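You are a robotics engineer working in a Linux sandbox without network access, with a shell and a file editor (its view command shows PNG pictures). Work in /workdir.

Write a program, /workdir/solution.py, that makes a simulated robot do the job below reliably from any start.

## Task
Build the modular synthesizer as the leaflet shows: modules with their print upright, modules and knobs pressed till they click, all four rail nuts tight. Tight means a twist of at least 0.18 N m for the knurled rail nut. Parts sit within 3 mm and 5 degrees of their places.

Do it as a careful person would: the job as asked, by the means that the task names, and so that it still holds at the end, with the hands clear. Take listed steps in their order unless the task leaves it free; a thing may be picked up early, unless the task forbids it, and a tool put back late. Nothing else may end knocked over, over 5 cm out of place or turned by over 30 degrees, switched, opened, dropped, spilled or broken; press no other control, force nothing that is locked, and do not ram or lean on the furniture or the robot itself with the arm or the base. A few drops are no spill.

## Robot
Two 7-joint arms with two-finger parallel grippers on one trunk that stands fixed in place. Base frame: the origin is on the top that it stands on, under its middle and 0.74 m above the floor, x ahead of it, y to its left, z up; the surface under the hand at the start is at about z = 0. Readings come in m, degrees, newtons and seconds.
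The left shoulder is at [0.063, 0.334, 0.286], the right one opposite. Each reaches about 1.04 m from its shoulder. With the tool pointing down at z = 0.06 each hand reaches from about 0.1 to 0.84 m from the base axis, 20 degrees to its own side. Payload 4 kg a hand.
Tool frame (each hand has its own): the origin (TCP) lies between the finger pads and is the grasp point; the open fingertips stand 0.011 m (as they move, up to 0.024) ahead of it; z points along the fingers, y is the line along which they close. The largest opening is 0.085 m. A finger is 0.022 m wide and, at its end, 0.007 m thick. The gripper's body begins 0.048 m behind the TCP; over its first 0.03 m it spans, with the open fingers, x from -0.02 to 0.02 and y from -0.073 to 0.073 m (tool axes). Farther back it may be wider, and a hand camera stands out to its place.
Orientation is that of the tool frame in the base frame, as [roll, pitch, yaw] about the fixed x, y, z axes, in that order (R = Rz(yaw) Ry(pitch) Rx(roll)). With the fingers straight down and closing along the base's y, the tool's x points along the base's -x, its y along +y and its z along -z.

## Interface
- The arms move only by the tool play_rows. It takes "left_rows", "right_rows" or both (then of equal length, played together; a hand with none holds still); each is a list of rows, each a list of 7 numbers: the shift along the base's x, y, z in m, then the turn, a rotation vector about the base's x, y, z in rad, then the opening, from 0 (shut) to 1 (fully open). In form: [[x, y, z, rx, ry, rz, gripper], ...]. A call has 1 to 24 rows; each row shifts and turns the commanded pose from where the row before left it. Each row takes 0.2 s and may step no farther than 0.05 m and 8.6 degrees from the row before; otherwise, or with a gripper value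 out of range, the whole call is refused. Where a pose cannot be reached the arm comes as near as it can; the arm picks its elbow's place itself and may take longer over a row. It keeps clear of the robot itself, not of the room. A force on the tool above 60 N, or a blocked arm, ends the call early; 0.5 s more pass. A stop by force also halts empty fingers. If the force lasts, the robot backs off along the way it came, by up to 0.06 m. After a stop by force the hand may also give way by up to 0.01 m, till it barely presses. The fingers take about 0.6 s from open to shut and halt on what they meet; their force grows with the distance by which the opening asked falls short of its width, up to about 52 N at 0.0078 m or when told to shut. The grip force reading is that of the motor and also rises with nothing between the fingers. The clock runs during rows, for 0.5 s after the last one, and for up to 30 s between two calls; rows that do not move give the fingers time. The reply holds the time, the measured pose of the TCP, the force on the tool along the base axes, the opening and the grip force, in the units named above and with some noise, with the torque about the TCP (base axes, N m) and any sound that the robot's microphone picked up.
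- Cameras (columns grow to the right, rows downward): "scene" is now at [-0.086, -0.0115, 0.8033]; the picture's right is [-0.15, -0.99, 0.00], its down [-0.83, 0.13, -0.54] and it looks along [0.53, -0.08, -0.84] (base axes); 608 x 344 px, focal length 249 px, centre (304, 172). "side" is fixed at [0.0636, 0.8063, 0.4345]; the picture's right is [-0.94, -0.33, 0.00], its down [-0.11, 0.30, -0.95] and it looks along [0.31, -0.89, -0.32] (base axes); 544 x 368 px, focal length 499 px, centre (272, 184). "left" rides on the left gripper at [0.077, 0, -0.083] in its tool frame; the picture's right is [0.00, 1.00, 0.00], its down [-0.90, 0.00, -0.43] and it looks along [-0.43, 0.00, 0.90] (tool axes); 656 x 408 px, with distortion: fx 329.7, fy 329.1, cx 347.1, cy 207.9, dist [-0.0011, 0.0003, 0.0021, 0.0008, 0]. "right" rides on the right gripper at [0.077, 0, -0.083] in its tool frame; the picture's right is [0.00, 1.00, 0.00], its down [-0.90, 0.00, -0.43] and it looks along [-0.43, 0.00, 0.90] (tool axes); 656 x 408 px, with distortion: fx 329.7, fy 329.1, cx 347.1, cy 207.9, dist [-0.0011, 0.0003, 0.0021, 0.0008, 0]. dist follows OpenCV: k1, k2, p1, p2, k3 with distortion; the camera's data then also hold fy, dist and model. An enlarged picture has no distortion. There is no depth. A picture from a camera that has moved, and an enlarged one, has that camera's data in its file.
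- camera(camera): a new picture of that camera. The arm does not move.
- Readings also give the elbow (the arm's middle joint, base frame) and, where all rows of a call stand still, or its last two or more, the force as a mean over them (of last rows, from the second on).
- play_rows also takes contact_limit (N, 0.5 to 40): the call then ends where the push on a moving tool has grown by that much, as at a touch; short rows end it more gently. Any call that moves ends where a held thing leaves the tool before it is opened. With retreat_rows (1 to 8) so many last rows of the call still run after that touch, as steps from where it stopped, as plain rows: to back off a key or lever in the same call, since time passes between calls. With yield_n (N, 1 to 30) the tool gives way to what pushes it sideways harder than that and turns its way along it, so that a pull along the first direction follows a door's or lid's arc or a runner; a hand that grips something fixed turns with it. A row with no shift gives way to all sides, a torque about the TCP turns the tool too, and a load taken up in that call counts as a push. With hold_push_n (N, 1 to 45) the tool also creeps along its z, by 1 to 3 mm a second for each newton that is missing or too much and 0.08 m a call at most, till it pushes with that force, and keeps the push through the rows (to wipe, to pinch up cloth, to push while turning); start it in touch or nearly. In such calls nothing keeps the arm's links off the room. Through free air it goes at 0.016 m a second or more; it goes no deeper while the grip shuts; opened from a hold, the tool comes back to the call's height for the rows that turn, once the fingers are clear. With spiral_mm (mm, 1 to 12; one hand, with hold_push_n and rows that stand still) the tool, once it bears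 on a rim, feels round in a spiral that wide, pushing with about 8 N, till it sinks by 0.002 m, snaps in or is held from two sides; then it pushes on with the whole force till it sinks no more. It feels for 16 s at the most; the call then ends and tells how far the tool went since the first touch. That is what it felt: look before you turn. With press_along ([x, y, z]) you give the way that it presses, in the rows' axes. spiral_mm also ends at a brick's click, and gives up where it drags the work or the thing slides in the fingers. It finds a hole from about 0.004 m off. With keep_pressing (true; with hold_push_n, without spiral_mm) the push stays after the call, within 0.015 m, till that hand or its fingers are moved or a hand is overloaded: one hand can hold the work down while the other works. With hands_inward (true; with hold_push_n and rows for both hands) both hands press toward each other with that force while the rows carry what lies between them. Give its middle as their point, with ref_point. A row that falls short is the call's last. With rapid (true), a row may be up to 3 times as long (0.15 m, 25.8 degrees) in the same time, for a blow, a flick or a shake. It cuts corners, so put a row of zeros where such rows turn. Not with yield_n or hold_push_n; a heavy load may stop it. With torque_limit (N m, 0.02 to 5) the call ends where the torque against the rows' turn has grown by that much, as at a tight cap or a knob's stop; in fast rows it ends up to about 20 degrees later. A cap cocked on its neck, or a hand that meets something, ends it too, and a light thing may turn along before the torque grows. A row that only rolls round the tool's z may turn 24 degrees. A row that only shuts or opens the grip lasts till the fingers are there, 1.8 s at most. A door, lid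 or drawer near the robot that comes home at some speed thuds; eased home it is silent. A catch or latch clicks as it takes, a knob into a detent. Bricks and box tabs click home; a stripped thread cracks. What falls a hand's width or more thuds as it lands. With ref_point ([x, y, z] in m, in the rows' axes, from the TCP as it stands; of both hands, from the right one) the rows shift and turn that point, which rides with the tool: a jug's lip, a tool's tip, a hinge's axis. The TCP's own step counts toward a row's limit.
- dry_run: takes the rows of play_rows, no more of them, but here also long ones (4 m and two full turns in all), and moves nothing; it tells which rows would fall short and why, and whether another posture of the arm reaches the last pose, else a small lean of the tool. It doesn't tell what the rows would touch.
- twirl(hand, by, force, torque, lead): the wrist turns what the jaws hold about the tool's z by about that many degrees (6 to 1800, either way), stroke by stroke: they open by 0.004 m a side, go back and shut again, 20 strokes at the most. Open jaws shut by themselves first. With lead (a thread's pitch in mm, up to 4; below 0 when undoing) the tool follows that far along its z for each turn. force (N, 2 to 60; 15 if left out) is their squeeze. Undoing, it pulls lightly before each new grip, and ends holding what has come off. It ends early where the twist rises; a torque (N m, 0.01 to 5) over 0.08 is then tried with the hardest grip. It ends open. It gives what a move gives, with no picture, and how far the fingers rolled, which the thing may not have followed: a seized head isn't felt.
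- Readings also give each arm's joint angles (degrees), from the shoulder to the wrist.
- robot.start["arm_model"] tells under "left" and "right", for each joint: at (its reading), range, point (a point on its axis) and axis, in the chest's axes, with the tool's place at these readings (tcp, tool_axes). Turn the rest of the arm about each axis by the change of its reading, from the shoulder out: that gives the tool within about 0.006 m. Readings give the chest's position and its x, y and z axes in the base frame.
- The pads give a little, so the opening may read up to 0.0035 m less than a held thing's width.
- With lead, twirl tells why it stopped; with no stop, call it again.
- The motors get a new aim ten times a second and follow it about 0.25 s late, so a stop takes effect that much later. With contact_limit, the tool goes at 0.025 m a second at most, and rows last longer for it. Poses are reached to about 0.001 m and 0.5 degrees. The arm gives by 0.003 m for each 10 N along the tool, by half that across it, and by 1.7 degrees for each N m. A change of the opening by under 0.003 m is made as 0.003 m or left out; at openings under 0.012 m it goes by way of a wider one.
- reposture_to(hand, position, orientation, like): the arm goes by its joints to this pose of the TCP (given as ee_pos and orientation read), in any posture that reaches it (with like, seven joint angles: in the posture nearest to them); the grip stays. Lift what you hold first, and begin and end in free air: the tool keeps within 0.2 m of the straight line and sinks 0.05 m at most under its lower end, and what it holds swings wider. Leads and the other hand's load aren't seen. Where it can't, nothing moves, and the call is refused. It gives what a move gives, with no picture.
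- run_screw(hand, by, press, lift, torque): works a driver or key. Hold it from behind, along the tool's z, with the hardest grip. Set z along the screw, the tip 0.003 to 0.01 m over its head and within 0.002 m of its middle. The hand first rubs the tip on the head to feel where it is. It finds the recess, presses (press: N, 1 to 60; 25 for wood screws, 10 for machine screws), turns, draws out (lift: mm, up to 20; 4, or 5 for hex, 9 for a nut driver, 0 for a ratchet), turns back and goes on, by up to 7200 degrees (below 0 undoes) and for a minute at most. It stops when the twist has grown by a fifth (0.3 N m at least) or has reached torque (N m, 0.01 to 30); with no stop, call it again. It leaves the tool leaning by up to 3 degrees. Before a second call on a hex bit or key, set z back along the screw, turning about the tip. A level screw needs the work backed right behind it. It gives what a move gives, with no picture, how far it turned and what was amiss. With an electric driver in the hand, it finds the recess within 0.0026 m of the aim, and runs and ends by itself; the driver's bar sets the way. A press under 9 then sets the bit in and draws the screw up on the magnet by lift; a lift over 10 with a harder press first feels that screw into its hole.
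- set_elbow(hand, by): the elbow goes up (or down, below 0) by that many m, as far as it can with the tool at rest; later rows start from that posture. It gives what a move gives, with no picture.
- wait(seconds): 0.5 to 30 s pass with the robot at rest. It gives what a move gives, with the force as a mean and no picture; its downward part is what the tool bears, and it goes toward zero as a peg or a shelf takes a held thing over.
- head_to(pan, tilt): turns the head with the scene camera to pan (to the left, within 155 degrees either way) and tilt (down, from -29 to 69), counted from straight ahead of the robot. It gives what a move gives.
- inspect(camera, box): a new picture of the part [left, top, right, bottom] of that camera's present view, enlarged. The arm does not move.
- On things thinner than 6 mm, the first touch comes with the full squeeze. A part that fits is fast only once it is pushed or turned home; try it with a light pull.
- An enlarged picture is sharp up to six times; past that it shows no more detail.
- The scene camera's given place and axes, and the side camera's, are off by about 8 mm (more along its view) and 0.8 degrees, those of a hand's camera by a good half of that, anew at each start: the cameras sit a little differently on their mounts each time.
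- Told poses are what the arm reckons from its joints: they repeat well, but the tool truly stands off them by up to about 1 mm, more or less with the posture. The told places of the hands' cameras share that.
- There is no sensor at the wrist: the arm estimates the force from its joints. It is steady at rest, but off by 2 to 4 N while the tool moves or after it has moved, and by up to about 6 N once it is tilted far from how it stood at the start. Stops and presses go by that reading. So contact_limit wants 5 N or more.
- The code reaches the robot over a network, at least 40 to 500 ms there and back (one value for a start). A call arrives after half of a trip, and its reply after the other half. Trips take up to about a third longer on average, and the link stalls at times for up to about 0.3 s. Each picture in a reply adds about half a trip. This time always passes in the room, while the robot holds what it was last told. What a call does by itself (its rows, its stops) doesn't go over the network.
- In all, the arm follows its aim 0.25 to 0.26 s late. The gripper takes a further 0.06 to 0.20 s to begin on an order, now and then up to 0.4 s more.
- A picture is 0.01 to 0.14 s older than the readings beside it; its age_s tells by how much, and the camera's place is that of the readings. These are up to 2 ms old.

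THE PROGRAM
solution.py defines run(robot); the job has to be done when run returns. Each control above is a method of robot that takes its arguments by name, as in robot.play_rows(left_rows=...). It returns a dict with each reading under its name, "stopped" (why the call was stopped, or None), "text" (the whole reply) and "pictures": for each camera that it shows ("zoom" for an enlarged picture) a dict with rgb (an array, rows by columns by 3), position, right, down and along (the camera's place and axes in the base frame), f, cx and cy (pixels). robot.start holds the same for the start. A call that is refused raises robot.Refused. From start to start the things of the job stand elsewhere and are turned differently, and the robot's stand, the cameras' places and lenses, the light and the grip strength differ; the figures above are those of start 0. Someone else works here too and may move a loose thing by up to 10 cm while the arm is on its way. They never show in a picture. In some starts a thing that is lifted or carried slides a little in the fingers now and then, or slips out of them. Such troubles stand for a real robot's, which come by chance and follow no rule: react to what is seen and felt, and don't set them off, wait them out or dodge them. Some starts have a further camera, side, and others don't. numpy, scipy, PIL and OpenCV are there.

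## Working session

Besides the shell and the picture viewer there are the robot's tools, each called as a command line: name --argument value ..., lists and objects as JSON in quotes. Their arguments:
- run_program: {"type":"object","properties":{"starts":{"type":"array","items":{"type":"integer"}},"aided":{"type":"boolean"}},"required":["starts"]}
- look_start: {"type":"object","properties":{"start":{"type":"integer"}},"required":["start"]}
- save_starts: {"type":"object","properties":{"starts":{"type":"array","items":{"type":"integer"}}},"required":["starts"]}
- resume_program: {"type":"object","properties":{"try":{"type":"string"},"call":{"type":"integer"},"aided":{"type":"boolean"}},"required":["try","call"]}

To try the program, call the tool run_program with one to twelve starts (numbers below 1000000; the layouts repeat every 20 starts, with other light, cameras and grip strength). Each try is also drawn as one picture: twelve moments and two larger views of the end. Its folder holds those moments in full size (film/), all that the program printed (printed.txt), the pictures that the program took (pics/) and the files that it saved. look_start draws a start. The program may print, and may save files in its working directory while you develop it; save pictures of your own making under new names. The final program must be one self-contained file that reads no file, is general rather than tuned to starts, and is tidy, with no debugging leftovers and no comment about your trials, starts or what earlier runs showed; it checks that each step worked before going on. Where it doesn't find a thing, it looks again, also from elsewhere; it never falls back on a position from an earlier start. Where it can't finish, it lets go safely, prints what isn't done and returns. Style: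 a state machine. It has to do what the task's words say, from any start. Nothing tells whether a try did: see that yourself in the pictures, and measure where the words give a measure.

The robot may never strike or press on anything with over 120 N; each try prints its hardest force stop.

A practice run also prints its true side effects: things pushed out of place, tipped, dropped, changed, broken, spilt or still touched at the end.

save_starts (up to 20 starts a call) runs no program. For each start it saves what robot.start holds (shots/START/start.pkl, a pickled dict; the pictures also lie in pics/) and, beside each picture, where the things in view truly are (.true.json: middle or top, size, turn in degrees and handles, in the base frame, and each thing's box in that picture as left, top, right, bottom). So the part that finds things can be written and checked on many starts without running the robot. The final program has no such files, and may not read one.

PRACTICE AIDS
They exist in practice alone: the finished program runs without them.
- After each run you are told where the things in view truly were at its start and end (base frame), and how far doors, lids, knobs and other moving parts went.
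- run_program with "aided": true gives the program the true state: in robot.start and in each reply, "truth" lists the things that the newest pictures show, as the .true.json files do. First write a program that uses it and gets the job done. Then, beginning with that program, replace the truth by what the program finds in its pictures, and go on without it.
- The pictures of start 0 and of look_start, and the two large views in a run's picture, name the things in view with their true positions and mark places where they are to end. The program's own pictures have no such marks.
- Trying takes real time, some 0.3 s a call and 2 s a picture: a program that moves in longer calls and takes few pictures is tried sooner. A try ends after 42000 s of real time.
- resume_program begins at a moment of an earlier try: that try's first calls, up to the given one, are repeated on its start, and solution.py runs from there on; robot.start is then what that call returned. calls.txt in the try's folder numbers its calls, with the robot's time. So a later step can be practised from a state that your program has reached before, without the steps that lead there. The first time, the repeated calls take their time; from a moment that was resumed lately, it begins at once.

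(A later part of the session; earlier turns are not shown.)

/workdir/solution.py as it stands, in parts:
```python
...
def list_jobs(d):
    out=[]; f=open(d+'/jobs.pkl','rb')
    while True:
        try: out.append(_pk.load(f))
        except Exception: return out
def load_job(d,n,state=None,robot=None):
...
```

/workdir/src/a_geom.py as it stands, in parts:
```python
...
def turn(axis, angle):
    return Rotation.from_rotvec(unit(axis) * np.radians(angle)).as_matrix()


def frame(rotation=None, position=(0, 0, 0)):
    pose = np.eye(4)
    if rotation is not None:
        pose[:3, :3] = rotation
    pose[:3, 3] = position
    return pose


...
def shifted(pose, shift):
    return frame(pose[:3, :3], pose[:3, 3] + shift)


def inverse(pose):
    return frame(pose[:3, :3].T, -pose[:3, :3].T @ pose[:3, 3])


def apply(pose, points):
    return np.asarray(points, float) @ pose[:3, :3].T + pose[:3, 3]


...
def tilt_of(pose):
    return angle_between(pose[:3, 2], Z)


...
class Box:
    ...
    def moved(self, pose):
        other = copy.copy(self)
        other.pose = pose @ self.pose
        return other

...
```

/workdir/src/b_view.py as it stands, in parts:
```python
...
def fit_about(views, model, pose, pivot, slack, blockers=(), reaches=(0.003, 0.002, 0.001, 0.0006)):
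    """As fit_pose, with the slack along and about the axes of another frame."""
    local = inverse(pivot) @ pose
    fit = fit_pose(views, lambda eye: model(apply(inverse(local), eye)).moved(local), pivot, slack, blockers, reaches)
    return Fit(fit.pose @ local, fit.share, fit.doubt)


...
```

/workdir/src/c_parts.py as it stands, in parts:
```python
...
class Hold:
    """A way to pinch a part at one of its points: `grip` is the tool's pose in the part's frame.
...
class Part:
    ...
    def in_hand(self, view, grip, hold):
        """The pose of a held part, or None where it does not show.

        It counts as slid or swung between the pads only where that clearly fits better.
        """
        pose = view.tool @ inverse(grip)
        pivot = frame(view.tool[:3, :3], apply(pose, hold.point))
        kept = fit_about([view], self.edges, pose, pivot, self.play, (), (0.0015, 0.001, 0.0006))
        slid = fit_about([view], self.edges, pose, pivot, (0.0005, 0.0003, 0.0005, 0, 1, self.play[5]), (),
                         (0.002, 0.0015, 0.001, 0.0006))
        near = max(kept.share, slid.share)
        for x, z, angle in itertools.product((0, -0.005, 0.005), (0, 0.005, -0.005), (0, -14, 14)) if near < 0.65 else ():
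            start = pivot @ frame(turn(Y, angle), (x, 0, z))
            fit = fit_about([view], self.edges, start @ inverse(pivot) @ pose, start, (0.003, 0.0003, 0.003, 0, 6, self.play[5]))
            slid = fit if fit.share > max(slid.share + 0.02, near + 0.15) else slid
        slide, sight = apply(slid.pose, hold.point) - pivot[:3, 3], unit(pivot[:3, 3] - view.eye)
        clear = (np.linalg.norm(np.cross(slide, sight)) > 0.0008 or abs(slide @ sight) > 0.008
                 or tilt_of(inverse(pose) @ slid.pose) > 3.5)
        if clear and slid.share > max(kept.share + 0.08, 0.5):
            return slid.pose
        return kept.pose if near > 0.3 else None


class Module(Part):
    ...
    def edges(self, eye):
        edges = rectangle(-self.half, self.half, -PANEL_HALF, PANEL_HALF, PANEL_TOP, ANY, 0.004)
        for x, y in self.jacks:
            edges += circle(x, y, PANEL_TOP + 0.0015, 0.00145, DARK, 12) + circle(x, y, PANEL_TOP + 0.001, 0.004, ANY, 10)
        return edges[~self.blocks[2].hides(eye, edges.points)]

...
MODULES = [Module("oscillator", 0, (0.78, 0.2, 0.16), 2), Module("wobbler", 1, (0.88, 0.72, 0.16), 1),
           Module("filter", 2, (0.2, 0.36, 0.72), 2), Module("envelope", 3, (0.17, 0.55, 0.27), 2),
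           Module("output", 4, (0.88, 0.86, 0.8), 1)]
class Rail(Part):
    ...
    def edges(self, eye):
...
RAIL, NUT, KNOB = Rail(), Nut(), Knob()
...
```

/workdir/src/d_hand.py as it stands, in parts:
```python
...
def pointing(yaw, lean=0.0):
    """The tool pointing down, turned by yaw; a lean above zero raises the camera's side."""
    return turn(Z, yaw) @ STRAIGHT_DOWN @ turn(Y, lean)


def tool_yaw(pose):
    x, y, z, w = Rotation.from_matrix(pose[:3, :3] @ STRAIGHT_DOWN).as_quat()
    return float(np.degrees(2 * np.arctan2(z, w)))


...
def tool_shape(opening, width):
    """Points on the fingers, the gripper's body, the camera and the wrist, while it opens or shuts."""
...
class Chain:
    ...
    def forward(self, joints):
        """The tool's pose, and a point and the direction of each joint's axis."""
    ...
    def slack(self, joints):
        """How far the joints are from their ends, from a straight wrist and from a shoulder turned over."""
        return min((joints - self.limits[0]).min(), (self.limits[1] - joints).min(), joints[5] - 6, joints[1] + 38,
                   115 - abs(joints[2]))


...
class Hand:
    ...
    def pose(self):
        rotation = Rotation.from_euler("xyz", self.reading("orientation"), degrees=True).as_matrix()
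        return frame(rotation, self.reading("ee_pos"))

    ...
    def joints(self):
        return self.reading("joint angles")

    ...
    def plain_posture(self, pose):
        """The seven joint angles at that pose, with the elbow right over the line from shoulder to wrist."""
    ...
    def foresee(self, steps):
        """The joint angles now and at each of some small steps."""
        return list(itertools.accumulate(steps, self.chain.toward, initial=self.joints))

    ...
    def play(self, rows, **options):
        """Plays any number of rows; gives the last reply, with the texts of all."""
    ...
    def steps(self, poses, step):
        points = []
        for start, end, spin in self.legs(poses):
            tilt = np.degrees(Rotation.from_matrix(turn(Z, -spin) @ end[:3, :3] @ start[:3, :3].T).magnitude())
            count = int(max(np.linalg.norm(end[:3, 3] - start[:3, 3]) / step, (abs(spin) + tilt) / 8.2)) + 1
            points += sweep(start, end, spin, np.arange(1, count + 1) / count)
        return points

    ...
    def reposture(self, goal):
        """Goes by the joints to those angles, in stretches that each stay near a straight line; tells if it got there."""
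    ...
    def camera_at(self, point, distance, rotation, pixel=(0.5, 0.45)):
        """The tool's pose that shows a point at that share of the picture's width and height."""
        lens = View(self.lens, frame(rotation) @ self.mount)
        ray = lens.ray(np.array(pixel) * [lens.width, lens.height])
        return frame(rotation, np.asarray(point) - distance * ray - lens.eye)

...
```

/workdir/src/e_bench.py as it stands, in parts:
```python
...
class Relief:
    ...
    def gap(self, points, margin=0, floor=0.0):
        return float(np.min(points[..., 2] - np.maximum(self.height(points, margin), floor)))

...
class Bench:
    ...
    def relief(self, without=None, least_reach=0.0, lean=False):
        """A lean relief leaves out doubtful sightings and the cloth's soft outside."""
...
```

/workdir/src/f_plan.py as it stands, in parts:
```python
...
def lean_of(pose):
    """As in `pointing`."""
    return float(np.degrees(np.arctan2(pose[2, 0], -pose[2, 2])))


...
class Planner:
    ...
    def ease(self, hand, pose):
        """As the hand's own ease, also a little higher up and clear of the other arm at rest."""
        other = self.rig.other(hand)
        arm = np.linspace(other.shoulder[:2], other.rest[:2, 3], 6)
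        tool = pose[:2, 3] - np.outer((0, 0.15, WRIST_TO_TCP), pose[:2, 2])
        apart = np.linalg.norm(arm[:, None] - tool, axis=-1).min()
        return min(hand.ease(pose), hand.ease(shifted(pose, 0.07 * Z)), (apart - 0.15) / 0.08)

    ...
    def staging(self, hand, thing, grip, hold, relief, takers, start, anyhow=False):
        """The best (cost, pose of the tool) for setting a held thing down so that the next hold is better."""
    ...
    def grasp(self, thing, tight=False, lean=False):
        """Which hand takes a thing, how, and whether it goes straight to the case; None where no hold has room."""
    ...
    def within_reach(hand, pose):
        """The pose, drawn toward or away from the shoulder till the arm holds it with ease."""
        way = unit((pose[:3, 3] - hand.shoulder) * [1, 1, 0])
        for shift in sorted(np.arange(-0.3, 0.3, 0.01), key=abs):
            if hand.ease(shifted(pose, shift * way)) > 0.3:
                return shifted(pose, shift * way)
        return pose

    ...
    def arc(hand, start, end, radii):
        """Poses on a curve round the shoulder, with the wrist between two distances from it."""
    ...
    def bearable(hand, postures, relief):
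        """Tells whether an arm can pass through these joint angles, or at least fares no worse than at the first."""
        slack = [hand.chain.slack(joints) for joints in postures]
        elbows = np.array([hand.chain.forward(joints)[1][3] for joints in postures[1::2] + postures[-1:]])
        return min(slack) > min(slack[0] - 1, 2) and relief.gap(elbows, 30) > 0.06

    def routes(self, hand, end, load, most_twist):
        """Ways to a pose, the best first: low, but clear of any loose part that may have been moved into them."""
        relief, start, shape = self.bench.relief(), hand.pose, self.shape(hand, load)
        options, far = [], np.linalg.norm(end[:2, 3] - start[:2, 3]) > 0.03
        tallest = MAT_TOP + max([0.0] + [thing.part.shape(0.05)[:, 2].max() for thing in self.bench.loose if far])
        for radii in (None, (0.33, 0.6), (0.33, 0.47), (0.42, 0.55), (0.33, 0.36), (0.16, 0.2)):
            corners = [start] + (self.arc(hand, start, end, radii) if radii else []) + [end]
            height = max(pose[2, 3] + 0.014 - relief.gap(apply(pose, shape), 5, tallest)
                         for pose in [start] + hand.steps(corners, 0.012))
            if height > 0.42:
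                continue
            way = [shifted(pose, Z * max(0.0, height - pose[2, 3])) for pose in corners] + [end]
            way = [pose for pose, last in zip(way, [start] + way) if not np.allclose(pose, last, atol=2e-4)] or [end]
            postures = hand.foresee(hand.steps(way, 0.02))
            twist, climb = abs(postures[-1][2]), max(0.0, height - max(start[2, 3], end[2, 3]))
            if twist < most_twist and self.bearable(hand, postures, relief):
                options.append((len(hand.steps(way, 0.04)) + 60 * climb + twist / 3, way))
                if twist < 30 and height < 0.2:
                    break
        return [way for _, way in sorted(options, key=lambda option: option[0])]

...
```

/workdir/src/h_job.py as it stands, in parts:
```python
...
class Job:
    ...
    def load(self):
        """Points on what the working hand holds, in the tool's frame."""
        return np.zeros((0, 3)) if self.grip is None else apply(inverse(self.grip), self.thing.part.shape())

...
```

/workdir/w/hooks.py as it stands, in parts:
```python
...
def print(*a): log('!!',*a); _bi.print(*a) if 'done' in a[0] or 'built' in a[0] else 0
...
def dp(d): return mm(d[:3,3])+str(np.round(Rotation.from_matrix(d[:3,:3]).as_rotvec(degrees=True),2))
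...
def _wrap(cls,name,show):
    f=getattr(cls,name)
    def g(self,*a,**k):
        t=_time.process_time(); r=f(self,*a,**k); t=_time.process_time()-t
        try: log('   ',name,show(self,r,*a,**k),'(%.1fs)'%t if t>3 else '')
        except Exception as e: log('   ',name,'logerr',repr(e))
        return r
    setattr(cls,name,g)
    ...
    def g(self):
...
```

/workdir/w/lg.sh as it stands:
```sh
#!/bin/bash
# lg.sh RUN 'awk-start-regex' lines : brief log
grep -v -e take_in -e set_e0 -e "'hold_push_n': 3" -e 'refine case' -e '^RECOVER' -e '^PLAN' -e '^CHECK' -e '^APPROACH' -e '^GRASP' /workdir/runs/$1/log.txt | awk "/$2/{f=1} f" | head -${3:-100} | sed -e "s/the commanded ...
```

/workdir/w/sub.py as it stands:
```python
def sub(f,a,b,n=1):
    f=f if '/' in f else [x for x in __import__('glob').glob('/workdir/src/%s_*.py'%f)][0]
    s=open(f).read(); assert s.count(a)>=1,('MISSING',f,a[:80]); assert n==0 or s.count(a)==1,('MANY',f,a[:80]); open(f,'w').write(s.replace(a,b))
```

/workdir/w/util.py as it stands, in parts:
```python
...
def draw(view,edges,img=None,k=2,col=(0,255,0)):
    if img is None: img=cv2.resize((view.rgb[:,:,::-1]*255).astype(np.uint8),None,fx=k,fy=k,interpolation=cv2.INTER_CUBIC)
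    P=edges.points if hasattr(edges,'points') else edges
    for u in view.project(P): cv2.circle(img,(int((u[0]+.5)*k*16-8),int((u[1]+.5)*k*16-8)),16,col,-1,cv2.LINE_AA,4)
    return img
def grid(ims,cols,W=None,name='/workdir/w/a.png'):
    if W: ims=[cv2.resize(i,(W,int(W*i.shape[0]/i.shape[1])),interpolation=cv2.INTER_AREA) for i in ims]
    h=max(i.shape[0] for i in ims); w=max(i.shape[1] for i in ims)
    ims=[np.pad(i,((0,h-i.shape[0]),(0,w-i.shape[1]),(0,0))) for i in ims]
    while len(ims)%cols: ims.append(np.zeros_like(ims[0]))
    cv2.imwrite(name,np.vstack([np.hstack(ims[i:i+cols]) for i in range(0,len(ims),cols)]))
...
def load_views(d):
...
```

```bash
cd /workdir && python - <<'E'
s=open('w/hooks.py').read().split('\n')
i=[k for k,l in enumerate(s) if l.startswith("_wrap(Part,'in_hand'")][0]
s[i]="_wrap(Part,'in_hand',lambda s,p,v,g,h:'v%d %s'%(v.n,None if p is None else dp(inverse(frame(v.tool[:3,:3],apply(v.tool@inverse(g),h.point)))@p@g@frame(None,apply(inverse(g),h.point)))))"
open('w/hooks.py','w').write('\n'.join(s))
E
cat > w/t1.py <<'E'
exec(open('w/util.py').read())
import time
job,st,n=load_job('runs/020_start70',83,'FIND')
h=job.rig.right
print('70 routes',len(job.planner.routes(h,h.rest,job.load(),45)),len(job.planner.routes(h,h.rest,job.load(),np.inf)))
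job,st,n=load_job('runs/020_start52',319,'PLAN')
for dx in (0,-.004,-.008,-.012,-.016,-.02):
  for dy in (0,-.06):
    job,st,n=load_job('runs/020_start52',319,'PLAN'); job.thing.pose=shifted(job.thing.pose,np.array([dx,dy,0]))
    t=time.time(); p=job.planner.grasp(job.thing,True,False)
    print('52',dx,dy,p and (p.hand.name,round(p.cost,1),p.direct,p.hold.point,p.hold.opening,round(p.hold.grip[2,3],4)),round(time.time()-t,1))
for d,k in (('runs/020_start56',395),('runs/020_start58',587)):
    job,st,n=load_job(d,k,'STAGE'); t=time.time()
    c,tool=job.planner.staging(job.hand,job.thing,job.grip,job.hold,job.bench.relief(),[],job.hand.pose[:3,3],anyhow=True)
    print(d,c,tool[:3,3],lean_of(tool),time.time()-t)
E
python w/t1.py
cat > w/t_inh4.py <<'E'
exec(open('/workdir/w/util.py').read())
rows=pickle.load(open('/workdir/w/inh.pkl','rb')); VV={}; out=[]
for r in rows:
    if r['d'] not in VV: VV={r['d']:load_views(r['d'])}
    view=VV[r['d']][r['n']]; self=[p for p in MODULES+[RAIL,NUT,KNOB] if p.name==r['part']][0]; grip=r['grip']
    hold=Hold(r['point'],Y,.02,0,0); p=self.in_hand(view,grip,hold); pose=view.tool@inverse(grip)
    if p is None: out.append('%s v%d %s None'%(r['d'][-2:],r['n'],r['part'][:4])); continue
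    s=view.tool[:3,:3].T@(apply(p,r['point'])-apply(pose,r['point'])); t=tilt_of(inverse(pose)@p)
    if abs(s[2])>.0003 or t>.5: out.append('%s v%d %s x%.1f z%.1f t%.0f'%(r['d'][-2:],r['n'],r['part'][:4],s[0]*1000,s[2]*1000,t))
print(' | '.join(out))
E
python w/t_inh4.py
```

```text
70 routes 0 0
52 0 0 ('right', np.float64(13.2), False, array([0.024 , 0.    , 0.0055]), 0.0202, np.float64(0.0303)) 0.2
52 0 -0.06 ('right', np.float64(13.1), False, array([0.024 , 0.    , 0.0055]), 0.0202, np.float64(0.0303)) 0.2
52 -0.004 0 ('right', np.float64(13.9), False, array([0.024 , 0.    , 0.0055]), 0.0202, np.float64(0.0303)) 0.2
52 -0.004 -0.06 ('right', np.float64(13.8), False, array([0.024 , 0.    , 0.0055]), 0.0202, np.float64(0.0303)) 0.2
52 -0.008 0 ('right', np.float64(20.9), False, array([0.024 , 0.    , 0.0055]), 0.0202, np.float64(0.0303)) 0.2
52 -0.008 -0.06 ('right', np.float64(20.8), False, array([0.024 , 0.    , 0.0055]), 0.0202, np.float64(0.0303)) 0.1
52 -0.012 0 ('right', np.float64(24.2), False, array([0.125 , 0.    , 0.0055]), 0.0262, np.float64(0.0263)) 0.1
52 -0.012 -0.06 None 0.1
52 -0.016 0 ('right', np.float64(24.2), False, array([0.125 , 0.    , 0.0055]), 0.0262, np.float64(0.0263)) 0.1
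52 -0.016 -0.06 None 0.1
52 -0.02 0 ('right', np.float64(24.2), False, array([0.125 , 0.    , 0.0055]), 0.0262, np.float64(0.0263)) 0.1
52 -0.02 -0.06 None 0.1
runs/020_start56 9.249974175575819 [0.2676 0.0699 0.0384] 29.586481941790492 0.3607311248779297
runs/020_start58 4.896374016205316 [ 0.4861 -0.1109  0.0381] 11.059891380416923 0.867560863494873
54 v214 enve x0.1 z5.5 t2 | 54 v302 clam x-0.3 z-7.0 t0 | 54 v684 knob x0.2 z-0.5 t4 | 56 v110 osci x0.4 z0.7 t0 | 56 v183 filt x-0.7 z3.9 t1 | 56 v393 rail None | 56 v394 rail None | 56 v396 rail None | 56 v398 rail None | 56 v400 rail None | 56 v402 rail None | 56 v653 rail x0.0 z4.3 t6 | 56 v657 rail x0.6 z-5.2 t8 | 58 v657 knob x-0.1 z-1.2 t1 | 58 v774 knob x0.4 z-7.0 t1 | 59 v968 knob x-0.5 z-0.9 t1 | 63 v272 outp x0.9 z1.5 t2 | 67 v934 knob x0.3 z-0.2 t4 | 68 v209 filt x1.2 z0.2 t1 | 68 v252 enve x0.8 z0.4 t0 | 68 v951 knob x0.2 z-0.8 t4 | 70 v600 rail x-0.4 z-1.2 t0
```

```bash
cd /workdir && n=$(grep -n 'in_hand v302' runs/020_start54/log.txt | cut -d: -f1); sed -n "$((n-6)),$((n+16))p" runs/020_start54/log.txt | grep -v set_e | cut -c1-200; cat > w/t1.py <<'E'
exec(open('w/util.py').read())
rows=pickle.load(open('/workdir/w/inh.pkl','rb')); r=[r for r in rows if r['d'].endswith('54') and r['n']==302][0]
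V=load_views(r['d']); view=V[302]; self=RAIL; grip=r['grip']
pose = view.tool @ inverse(grip); pivot = frame(view.tool[:3, :3], apply(pose, r['point'])); ims=[]
for x, z, angle in itertools.product((0, -0.005, 0.005), (0, 0.005, -0.005), (0, -14, 14)):
    start = pivot @ frame(turn(Y, angle), (x, 0, z))
    f = fit_about([view], self.edges, start @ inverse(pivot) @ pose, start, (0.003, 0.0003, 0.003, 0, 6, self.play[5]))
    s=view.tool[:3,:3].T@(apply(f.pose,r['point'])-apply(pose,r['point']))
    if f.share>.6: print(x,z,angle,'%.2f'%f.share,np.round(s*1000,1),round(tilt_of(inverse(pose)@f.pose),1))
p=RAIL.in_hand(view,grip,Hold(r['point'],Y,.02,0,0))
for q in (pose,p): ims.append(draw(view,RAIL.edges(apply(inverse(q),view.eye)).moved(q),k=1))
grid(ims+[draw(V[308],np.zeros((0,3)),k=1)],3)
job,st,n=load_job('runs/020_start70',83,'FIND')
hand=job.rig.right; self=job.planner; end=hand.rest; load=job.load()
relief, start, shape = self.bench.relief(), hand.pose, self.shape(hand, load)
for radii in ((0.16, 0.2),(.12,.14),(.2,.24)):
    corners = [start] + (self.arc(hand, start, end, radii) if radii else []) + [end]
    height = max(pose[2, 3] + 0.014 - relief.gap(apply(pose, shape), 5, .07) for pose in [start] + hand.steps(corners, 0.012))
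    print(radii,height,[np.int32(c[:2,3]*1000).tolist() for c in corners])
E
python w/t1.py
```

```text
APPROACH [284 t432 real 687] 
    refine v288 moved [-0.4 0.6 0.0] yaw 0.01 share 1.00 
GRASP [288 t439 real 691] 
   [294 t449.0] r play_8 {'contact_limit': 10} p[473.9 -224.2 37.2] o[180.0, 0.0, -90.7] F[0.2, 0.0, -0.1] w0.0268  
ALIGN [297 t454 real 705] 
    in_hand v302 [-1.0 0.3 -3.1][-0.   -2.09  0.04] share 0.76 
    refine case v303 [349.7 -150.7 11.3] yaw -90.01 tilt 0.20 moved [-0.9 -0.7 0.6] yaw 0.13 share 0.96 doubt 0.15 
STAGE [303 t462 real 723] 
    in_hand v304 [0.0 0.0 0.0][0. 0. 0.] share 0.77 
    in_hand v308 [1.0 -0.3 2.9][-0.    4.54  0.09] share 0.90 
   [309 t470.4] r play_3 {'contact_limit': 11} p[260.7 124.9 55.7] o[179.8, -1.5, 91.3] F[0.8, 1.2, 0.2] w0.0148  
FIND [311 t473 real 741] clamp rail [262.3 51.0 35.6]
    take_in v315 cl0.9(526,-151) ra1.0(487,-443) ra0.6(207,394) kn0.9(312,-338) kn1.0(379,-488) kn0.9(401,-601) kn0.9(288,-572) kn0.8(183,-409) kn0.8(187,-548) kn1.0(267,-479) kn0.8(202,-365) ra1.0(58
    measure v[316] clamp rail [262.8 52.4 11.0] yaw -88.85 tilt 0.00 share 1.00 
PLAN [316 t479 real 750] 
    grasp right cost 3.4 direct True lean 0 yaw -89 
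APPROACH [316 t479 real 750] 
    refine v320 moved [-0.4 -0.3 0.0] yaw 0.08 share 0.99 
GRASP [320 t486 real 755] 
   [322 t490.4] r play_8 {'contact_limit': 10} p[260.6 126.0 37.1] o[-180.0, 0.0, 91.1] F[1.5, -0.4, -0.2] w0.0256  
ALIGN [325 t495 real 765] 
0 0 0 0.71 [-1.2  0.3 -2.8] 1.4
0 0 -14 0.60 [-0.1  0.2 -2.1] 3.2
0 -0.005 0 0.82 [-0.3  0.6 -7. ] 0.2
0 -0.005 -14 0.66 [-0.8  0.4 -4.8] 2.6
-0.005 0 -14 0.76 [-1.   0.3 -3.1] 2.1
-0.005 -0.005 -14 0.82 [-1.   0.4 -5. ] 2.1
0.005 -0.005 14 0.70 [-0.8  0.4 -4.1] 0.5
(0.16, 0.2) 1.1841244967826878 [[155, -448], [148, -489], [187, -530], [229, -514], [253, -452], [256, -366], [453, -402]]
(0.12, 0.14) 0.2900420928030511 [[155, -448], [155, -449], [176, -482], [195, -465], [203, -420], [197, -355], [453, -402]]
(0.2, 0.24) 1.2186724070151818 [[155, -448], [142, -528], [189, -541], [252, -547], [287, -474], [295, -373], [453, -402]]
```

View /workdir/w/a.png

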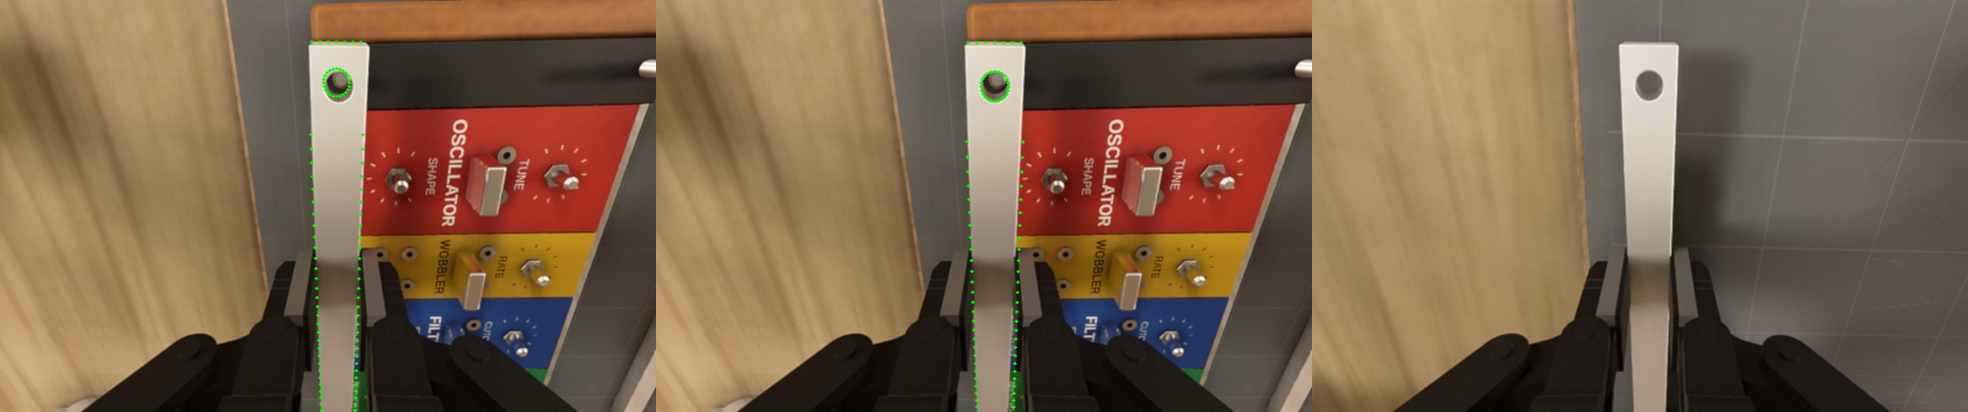

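```bash
cd /workdir && cat > w/e.py <<'E'
from sub import sub
sub('c','''        for x, z, angle in itertools.product((0, -0.005, 0.005), (0, 0.005, -0.005), (0, -14, 14)) if near < 0.65 else ():
''','''        for x, z, angle in itertools.product((0, -0.005, 0.005), (0, 0.005), (0, -14, 14)) if kept.share < 0.65 else ():
''')
sub('c','''max(slid.share + 0.02, near + 0.15)''','''max(slid.share, near + 0.12)''')
sub('f','''(0.33, 0.36), (0.16, 0.2)):''','''(0.33, 0.36), (0.12, 0.14)):''')
E
cd w && python e.py && cd .. && cat > w/t_mc.py <<'E'
exec(open('w/util.py').read())
import random; random.seed(int(sys.argv[1])); 
def setpose(h,pose,j):
    r=dict(h.rig.readings); r[h.name+'_ee_pos']=pose[:3,3]; r[h.name+'_orientation']=Rotation.from_matrix(pose[:3,:3]).as_euler('xyz',degrees=True); r[h.name+'_joint angles']=j; h.rig.readings=r
def travel(P,h,pose):
    load=np.zeros((0,3))
    def glide(tw):
        w=P.routes(h,pose,load,tw)
        if w: setpose(h,pose,h.foresee(h.steps(w[0],.02))[-1])
        return bool(w)
    def swing(p):
        s=P.swing(h,p,load)
        if s: setpose(h,h.chain.forward(s[1])[0],s[1])
        return bool(s)
    if glide(45): return True
    if not swing(pose) and abs(h.joints[2])>15: swing(h.pose)
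    return glide(np.inf)
tot=bad=badp=0
for d in sorted(glob.glob('runs/020_start*'))[int(sys.argv[1])::2]:
    J=list_jobs(d); n=[j for j in J if j[1]=='CHOOSE'][0][0]; job,st,_=load_job(d,n,'CHOOSE'); P=job.planner
    for h in job.rig.hands:
        for k in range(14):
            setpose(h,h.rest,h.plain_posture(h.rest))
            while True:
                spot=apply(job.bench.mat,(random.choice([-.2,-.2,-.13,-.04,.13]),random.uniform(-.6,.6),0))
                pose=P.within_reach(h,h.camera_at(spot,random.choice([.22,.3,.36]),pointing(random.choice(range(0,360,30)+[180]*6 if 0 else list(range(0,360,30))+[180]*6),random.choice([0,5,15,22,22,35])),(0.53,0.38)))
                if P.ease(h,pose)>0 and job.bench.relief().gap(apply(pose,tool_shape(.085,.085)),5)>.012: break
            tot+=1
            if not travel(P,h,pose): bad+=1; continue
            j=h.joints
            if not travel(P,h,h.rest): badp+=1; print(d[-2:],h.name,'NO PARK',np.int32(pose[:3,3]*1000),round(tool_yaw(pose)),round(lean_of(pose)),np.int32(j),np.int32(h.rest[:3,3]*1000),flush=True)
print(tot,bad,badp)
E
(timeout 560 python w/t_mc.py 0 > w/mc0.txt 2>&1 & timeout 560 python w/t_mc.py 1 > w/mc1.txt 2>&1; wait); cat w/mc0.txt w/mc1.txt
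```

```text
168 0 0
168 0 0
```

```bash
cd /workdir && python - <<'E'
exec(open('w/util.py').read())
job,st,n=load_job('runs/020_start70',83,'FIND')
h=job.rig.right
print('70 routes',len(job.planner.routes(h,h.rest,job.load(),45)),len(job.planner.routes(h,h.rest,job.load(),np.inf)))
E
cat dev.sh; cat w/snap.py; head -3 runs/020_start52/calls.txt; sed -n 317,322p runs/020_start52/calls.txt | cut -c1-150; ./dev.sh "RESUME=('020_start52',319,'PLAN')" "STOP=lambda job,st: job.case.places[6].filled and st is State.CHOOSE or job.troubles>8"; cp -r src bak/src6
```

```text
70 routes 0 0
#!/bin/bash
# dev.sh ["python lines"]: builds the logging version
cd /workdir; cat src/[a-z]_*.py w/snap.py w/hooks.py > solution.py; for a in "$@"; do echo "$a" >> solution.py; done
python -m py_compile solution.py && rm -rf __pycache__

import pickle as _pk, io as _io, zlib as _zl
_G=globals()
class _P(_pk.Pickler):
    def persistent_id(self,o):
        if isinstance(o,Part): return ('part',o.name)
        if isinstance(o,State): return ('state',o.name)
        if isinstance(o,type) and _G.get(o.__name__) is o and o.__name__ in ('Job','Rig','Hand','Bench','Case','Planner','Thing','Place','Hold','Box','Drum','Edges','Relief','View','Fit','Plan','Chain'): return ('class',o.__name__)
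        if o is self.robot: return ('robot',0)
        if isinstance(o,np.ndarray) and o.dtype==np.uint8 and o.ndim==3: return ('zeros',o.shape)
class _U(_pk.Unpickler):
    def persistent_load(self,k):
        if k[0]=='part': return {p.name:p for p in MODULES+[RAIL,NUT,KNOB]}[k[1]]
        if k[0]=='state': return State[k[1]]
        if k[0]=='class': return _G[k[1]]
        if k[0]=='zeros': return np.zeros(k[1],np.uint8)
        return self.robot
def dump_job(job,state,n,path='jobs.pkl'):
    b=_io.BytesIO(); p=_P(b,4); p.robot=job.rig.robot; p.dump((job,state))
    with open(path,'ab') as f: _pk.dump((n,state.name,_zl.compress(b.getvalue(),1)),f)
def list_jobs(d):
    out=[]; f=open(d+'/jobs.pkl','rb')
    while True:
        try: out.append(_pk.load(f))
        except Exception: return out
def load_job(d,n,state=None,robot=None):
    J=[j for j in list_jobs(d) if j[0]<=n and state in (None,j[1])]; j=[x for x in J if x[0]==J[-1][0]][0]
    u=_U(_io.BytesIO(_zl.decompress(j[2]))); u.robot=robot
    job,st=u.load()
    for h in job.rig.hands:
        if not hasattr(h,'chain'):
            s=_pk.load(open('/workdir/shots/%d/start.pkl'%(int(d.split('start')[-1])%20),'rb')); h.chain=Chain(s['arm_model'][h.name],frame(np.array(s["chest axes"],float).T,s["chest position"]))
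    if job.hold is not None and not hasattr(job.hold,'rough'): job.hold.rough=False
    return job,st,j[0]
1 1.5 s play_rows
2 10.8 s reposture_to
3 11.0 s dry_run
317 481.8 s play_rows
318 481.9 s inspect
319 483.1 s inspect
320 483.7 s dry_run
321 485.2 s play_rows
322 485.3 s inspect
```

```bash
cd /workdir && cat > w/t1.py <<'E'
exec(open('w/util.py').read())
job,st,n=load_job('runs/020_start70',83,'FIND')
hand=job.rig.right; self=job.planner; end=hand.rest; load=job.load()
relief, start, shape = self.bench.relief(), hand.pose, self.shape(hand, load)
for radii in ((.12,.14),):
    corners = [start] + (self.arc(hand, start, end, radii) if radii else []) + [end]
    height = max(pose[2, 3] + 0.014 - relief.gap(apply(pose, shape), 5, .07) for pose in [start] + hand.steps(corners, 0.012))
    way = [shifted(pose, Z * max(0.0, height - pose[2, 3])) for pose in corners] + [end]
    postures = hand.foresee(hand.steps(way, 0.02))
    print(np.int32(postures[::3]))
E
python w/t1.py; grep -n 'repos\|set_e' runs/020_start70/log.txt | sed -n 8,16p | cut -c1-330
```

```text
[[ -93  -25    3  135  -21   73  103]
 [ -95  -24   -3  130  -21   74   92]
 [-101  -26  -23  126  -20   72   64]
 [-104  -33  -31  126  -21   80   49]
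 [-105  -41  -33  125  -21   89   41]
 [-109  -42  -41  122  -26   91   35]
 [-117  -41  -53  116  -32   90   31]
 [-125  -41  -64  109  -36   91   27]
 [-133  -43  -73  101  -41   92   23]
 [-141  -45  -80   92  -45   95   20]]
14:   [79 t123.8] r repos0 {} p[210.5 -483.9 351.2] o[-179.4, -18.4, -0.9] F[0.8, -1.1, -0.4] w0.0852  [array([  7, -16,  29, 113,   0,  60,  22], dtype=int32), array([-46, -22,  14, 117, -10,  75,  61], dtype=int32), array([-46, -22,  14, 117, -11,  75,  61], dtype=int32)]
15:   [80 t126.8] r repos0 {} p[156.4 -449.1 354.6] o[-179.9, -21.9, 0.1] F[-0.6, -2.2, 0.8] w0.0852  [array([-46, -22,  14, 117, -11,  75,  61], dtype=int32), array([-99, -27,   0, 120, -21,  90, 100], dtype=int32), array([-93, -27,   2, 120, -20,  89,  96], dtype=int32)]
57:   [86 t154.3] r set_e0 {} p[98.0 -461.3 211.7] o[-180.0, -22.3, 0.1] F[-0.6, -2.0, 0.5] w0.0852  [array([-93, -14,  22, 142, -17,  61, 123], dtype=int32)]
59:   [90 t161.8] r set_e0 {} p[258.3 -463.0 211.7] o[-179.9, -21.9, 0.1] F[-1.2, -1.5, 0.4] w0.0852  [array([-90, -12, -24, 140, -35,  47,  89], dtype=int32)]
61:   [93 t168.5] r repos0 {} p[259.2 -462.1 211.5] o[-179.8, -21.9, 0.1] F[-1.1, -1.8, -0.9] w0.0852  [array([-90, -12, -24, 140, -35,  47,  89], dtype=int32), array([-58, -11,   0, 140, -28,  42,  77], dtype=int32), array([-55, -11,   2, 141, -27,  42,  77], dtype=int32)]
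62:   [95 t175.0] r repos0 {} p[232.7 -262.3 205.7] o[-172.8, -4.3, 1.3] F[1.1, -1.4, 1.1] w0.0852  [array([-55, -11,   2, 141, -27,  42,  77], dtype=int32), array([ 11, -14,   1, 139,  -7,  49,  -4], dtype=int32), array([ 11, -14,   0, 139,  -8,  49,  -3], dtype=int32)]
63:   [96 t179.9] r repos0 {} p[139.7 -181.6 220.6] o[179.8, -10.0, 0.2] F[-0.5, -3.1, 0.3] w0.0852  [array([ 11, -14,   0, 139,  -8,  49,  -3], dtype=int32), array([ 79, -16,   0, 137,  11,  57, -85], dtype=int32), array([ 75, -16,  -3, 137,  10,  57, -83], dtype=int32)]
68:   [112 t207.2] r set_e0 {} p[453.9 -402.1 280.1] o[-179.9, -0.1, -40.0] F[1.0, 0.8, 0.9] w0.0852  [array([ 17,  15,  35,  96,  -9,  71, -19], dtype=int32)]
69:   [114 t210.9] l repos0 {} p[356.1 598.7 279.6] o[179.9, -0.1, 39.8] F[1.0, 1.1, -0.4] w0.0852  [array([-62,  16, -25,  94,   7,  71,  -4], dtype=int32), array([-42,  14,   0,  95,   0,  70,   2], dtype=int32), array([-41,  14,   1,  95,   0,  70,   3], dtype=int32)]
```

```bash
cd /workdir && cat > w/e.py <<'E'
from sub import sub
sub('f','''(0.33, 0.36), (0.12, 0.14)):''','''(0.33, 0.36)):''')
sub('f','''        """For a move by the joints: the way up from here, and the plain joint angles high over a pose; or None."""
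''','''        """For a move by the joints: the way up from here, and joint angles that end high over a pose; or None.

        The shoulder turns along with the other joints, or else before or after them.
        """
''')
sub('f','''            rising = hand.foresee(hand.steps(way, 0.02))
            postures = list(np.linspace(rising[-1], goal, 16))
            gap = min(relief.gap(apply(hand.chain.forward(joints)[0], shape), 12) for joints in postures)
            if gap > 0.035 and self.bearable(hand, postures, relief) and hand.chain.slack(goal) > 2:
                return way, goal
''','''            risen = hand.foresee(hand.steps(way, 0.02))[-1]
            for stops in ([goal], [np.append(goal[0], risen[1:]), goal], [np.append(risen[0], goal[1:]), goal]):
                postures = [joints for a, b in zip([risen] + stops, stops) for joints in np.linspace(a, b, 16)]
                gap = min(relief.gap(apply(hand.chain.forward(joints)[0], shape), 12) for joints in postures)
                if gap > 0.035 and self.bearable(hand, postures, relief) and hand.chain.slack(goal) > 2:
                    return way, stops
''')
sub('h','''        way, joints = self.planner.swing(hand, pose, self.load()) or (None, None)
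''','''        way, stops = self.planner.swing(hand, pose, self.load()) or (None, None)
''')
sub('h','''        return hand.reposture(joints)
''','''        return all(hand.reposture(joints) for joints in stops)
''')
E
cd w && python e.py && cd .. && sed -i 's/setpose(h,h.chain.forward(s\[1\])\[0\],s\[1\])/setpose(h,h.chain.forward(s[1][-1])[0],s[1][-1])/' w/t_mc.py && python - <<'E'
exec(open('w/util.py').read())
job,st,n=load_job('runs/020_start70',83,'FIND')
h=job.rig.right
print(job.planner.swing(h,h.rest,job.load()))
E
./dev.sh "RESUME=('020_start52',319,'PLAN')" "STOP=lambda job,st: job.case.places[6].filled and st is State.CHOOSE or job.troubles>8"; rm -r bak/src6; cp -r src bak/src6
```

```text
([array([[ 0.9278, -0.0048,  0.373 ,  0.1557],
       [-0.0032, -1.    , -0.0048, -0.448 ],
       [ 0.373 ,  0.0032, -0.9278,  0.3538],
       [ 0.    ,  0.    ,  0.    ,  1.    ]]), array([[ 0.9278, -0.0048,  0.373 ,  0.1557],
       [-0.0032, -1.    , -0.0048, -0.448 ],
       [ 0.373 ,  0.0032, -0.9278,  0.3538],
       [ 0.    ,  0.    ,  0.    ,  1.    ]])], [array([-10.4426, -27.8303,   2.8245, 120.9584, -20.4843,  89.0756,  96.6563]), array([-10.4426,  12.0928,   0.    ,  84.69  ,  -0.    ,  83.2172, -29.5574])])
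```

resume_program --try "020_start52" --call 319

```text
start 52: the program ran to its end; ended at 567 s after 55 calls; force stops 0; side effects: none; picture: runs/021_start52/film.png
truly, at the start (base frame, m): module case middle [0.35, -0.15, 0.046], turned -90.0 degrees; clamp rail middle [0.475, -0.15, 0.017], turned -91.0 degrees; clamp rail middle [0.525, -0.15, 0.017], turned -89.0 degrees; oscillator module middle [0.485, 0.095, 0.035], turned -90.0 degrees; wobbler module middle [0.299, 0.204, 0.035], turned -55.0 degrees; filter module middle [0.513, 0.217, 0.035], turned -112.0 degrees; envelope module middle [0.597, -0.415, 0.034], turned 83.0 degrees; output module middle [0.32, 0.085, 0.035], turned -90.0 degrees; knurled rail nut middle [0.575, -0.327, 0.019], turned -162.0 degrees; knurled rail nut middle [0.476, -0.583, 0.019], turned 139.0 degrees; knurled rail nut middle [0.466, -0.447, 0.019], turned 9.0 degrees; knurled rail nut middle [0.603, -0.559, 0.013], turned -87.0 degrees; module knob middle [0.34, -0.427, 0.02], turned 68.0 degrees; module knob middle [0.246, -0.58, 0.02], turned -133.0 degrees; module knob middle [0.201, -0.531, 0.009], turned -69.0 degrees; module knob middle [0.232, -0.387, 0.02], turned -67.0 degrees
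truly, at the end (base frame, m): module case middle [0.35, -0.15, 0.046], turned -90.0 degrees; clamp rail middle [0.411, -0.15, 0.063], turned -90.0 degrees; clamp rail middle [0.29, -0.15, 0.063], turned -90.0 degrees; oscillator module middle [0.35, -0.053, 0.053], turned -90.0 degrees; wobbler module middle [0.35, -0.104, 0.053], turned -90.0 degrees; filter module middle [0.35, -0.153, 0.053], turned -90.0 degrees; envelope module middle [0.35, -0.206, 0.053], turned -90.0 degrees; output module middle [0.35, -0.254, 0.053], turned -90.0 degrees; knurled rail nut middle [0.575, -0.327, 0.019], turned -162.0 degrees; knurled rail nut middle [0.476, -0.583, 0.019], turned 139.0 degrees; knurled rail nut middle [0.466, -0.447, 0.019], turned 9.0 degrees; knurled rail nut middle [0.603, -0.559, 0.013], turned -87.0 degrees; module knob middle [0.34, -0.427, 0.02], turned 68.0 degrees; module knob middle [0.246, -0.58, 0.02], turned -133.0 degrees; module knob middle [0.201, -0.531, 0.009], turned -69.0 degrees; module knob middle [0.232, -0.387, 0.02], turned -67.0 degrees
```

```bash
cd /workdir && w/lg.sh 021_start52 'PLAN|grasp' 30 170 | sed -e 's/ kn[0-9.]*([-0-9,]*)//g'; ./dev.sh "RESUME=('020_start56',389,'ALIGN')" "STOP=lambda job,st: st is State.TIGHTEN or job.troubles>14"
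```

```text
    grasp (False, False)None 
    grasp right cost 13.2 direct False lean -0 yaw 269 
    refine v324 moved [-0.2 0.0 -0.0] yaw 0.02 share 1.00 
   [330 t500.4] r play_8 {lim: 10} p[454.9 -60.2 41.1] o[179.9, -0.4, 89.4] F[-1.1, -0.1, 1.6] w0.0201  
STAGE [333 t505] 
    in_hand v334 [-0.0 -0.2 0.0][ 0.   -0.    0.07] 
    in_hand v339 [-0.0 -0.0 0.0][-0.   -0.    0.04] 
   [340 t516.6] r play_9 {lim: 11} p[467.6 -72.7 41.2] o[179.9, -0.4, -74.8] F[-1.2, -0.1, 0.4] w0.0147  
FIND [342 t520] clamp rail [461.5 -49.5 21.9]
    measure v[347] clamp rail [461.5 -48.9 11.0] yaw -74.86 tilt 0.00 share 1.00 
    grasp right cost 0.7 direct True lean 0 yaw 105 
    refine v351 moved [-0.4 0.1 -0.0] yaw -0.02 share 0.99 
   [357 t543.0] r play_8 {lim: 10} p[479.7 -120.4 38.1] o[180.0, 0.0, -75.0] F[-0.5, 0.4, 0.1] w0.0267  
ALIGN [360 t548] 
    in_hand v365 [0.1 -0.1 0.0][-0.    0.    0.08] 
SEAT [366 t556] upper rail offsets [-0.0 0.7 0.1 -0.8 0.7 -1.3]
   [368 t560.7] r play_11 {lim: 6} p[411.7 -76.6 84.6] o[-179.8, 0.0, 90.1] F[-0.4, -0.2, 1.1] w0.0147  
   [369 t562.4] r play_5 {push: 7} p[411.7 -76.5 84.5] o[-179.9, 0.0, 90.1] F[-1.9, -1.3, 5.1] w0.0147  
RELEASE [369 t562] offsets [0.7 -0.0 0.1 0.5 -0.0 -0.9]
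    shows_fitted v374 upper rail True [0.2 0.4 -0.0][-0.    0.   -0.03] share 0.97 
CHOOSE [374 t567] r elbow 0.65 j[ 22  29 -18 102  11  50  43]
```

resume_program --try "020_start56" --call 389

```text
start 56: the program ran to its end; ended at 655 s after 39 calls; force stops 0; side effects: none; picture: runs/022_start56/film.png
truly, at the start (base frame, m): module case middle [0.35, -0.15, 0.046], turned -90.0 degrees; clamp rail middle [0.475, -0.15, 0.017], turned -91.0 degrees; clamp rail middle [0.514, -0.1, 0.017], turned 86.0 degrees; oscillator module middle [0.485, 0.095, 0.035], turned -90.0 degrees; wobbler module middle [0.293, 0.195, 0.035], turned -34.0 degrees; filter module middle [0.496, 0.258, 0.035], turned -126.0 degrees; envelope module middle [0.485, -0.385, 0.035], turned -90.0 degrees; output module middle [0.32, 0.085, 0.035], turned -90.0 degrees; knurled rail nut middle [0.563, -0.561, 0.019], turned 149.0 degrees; knurled rail nut middle [0.469, -0.595, 0.019], turned 0.0 degrees; knurled rail nut middle [0.612, -0.426, 0.013], turned 78.0 degrees; knurled rail nut middle [0.576, -0.478, 0.019], turned -118.0 degrees; module knob middle [0.298, -0.43, 0.02], turned -73.0 degrees; module knob middle [0.203, -0.393, 0.009], turned -148.0 degrees; module knob middle [0.306, -0.563, 0.02], turned -60.0 degrees; module knob middle [0.268, -0.367, 0.02], turned 38.0 degrees
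truly, at the end (base frame, m): module case middle [0.35, -0.15, 0.046], turned -90.0 degrees; clamp rail middle [0.29, -0.151, 0.063], turned -90.0 degrees; clamp rail middle [0.411, -0.151, 0.063], turned 90.0 degrees; oscillator module middle [0.35, -0.054, 0.053], turned -90.0 degrees; wobbler module middle [0.35, -0.105, 0.053], turned -90.0 degrees; filter module middle [0.35, -0.153, 0.053], turned -90.0 degrees; envelope module middle [0.35, -0.206, 0.053], turned -90.0 degrees; output module middle [0.35, -0.254, 0.053], turned -90.0 degrees; knurled rail nut middle [0.563, -0.561, 0.019], turned 149.0 degrees; knurled rail nut middle [0.469, -0.595, 0.019], turned 0.0 degrees; knurled rail nut middle [0.29, -0.009, 0.082], turned 73.0 degrees; knurled rail nut middle [0.576, -0.478, 0.019], turned -118.0 degrees; module knob middle [0.298, -0.43, 0.02], turned -73.0 degrees; module knob middle [0.203, -0.393, 0.009], turned -148.0 degrees; module knob middle [0.306, -0.563, 0.02], turned -60.0 degrees; module knob middle [0.268, -0.367, 0.02], turned 38.0 degrees
```

```bash
cd /workdir && w/lg.sh 022_start56 'ALIGN' 40 190 | sed -e 's/ kn[0-9.]*([-0-9,]*)//g'; ./dev.sh "STOP=lambda job,st: _time.time()-_T0>12000 or job.troubles>25"
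```

```text
ALIGN [389 t597] 
    in_hand v393 None 
STAGE [393 t603] 
    in_hand v394 None 
    in_hand v398 None 
   [399 t614.0] r play_9 {lim: 11} p[281.0 69.9 36.6] o[180.0, 0.4, -44.9] F[1.5, 0.6, 1.2] w0.0252  
FIND [401 t617] rail nut [280.9 70.0 17.6]
    measure v[406] rail nut [280.2 68.9 11.0] yaw 0.00 tilt 0.00 share 0.77 
    grasp right cost 0.3 direct True lean -0 yaw 140 
    refine v410 moved [-0.1 0.5 0.0] yaw 0.00 share 0.81 
   [416 t638.0] r play_8 {lim: 10} p[280.1 69.5 37.6] o[180.0, 0.4, -40.0] F[1.5, 0.9, 0.1] w0.0345  
ALIGN [419 t643] 
    in_hand v422 [-0.7 -0.2 -0.4][ 0.   -0.14 -0.  ] 
SEAT [423 t646] lower left rail nut offsets [-0.6 0.3 0.5]
   [425 t650.5] r play_7 {lim: 6} p[289.7 -9.0 99.9] o[-179.4, 0.1, -0.3] F[1.1, 2.8, 0.9] w0.0252  6 (right hand): TOUCH 
   [426 t652.1] r play_5 {push: 7} p[289.7 -9.1 99.9] o[-179.3, 0.1, -0.3] F[0.3, 3.1, 7.1] w0.0252  
RELEASE [426 t652] offsets [-0.5 0.3 3.8]
TIGHTEN [428 t655] 
```

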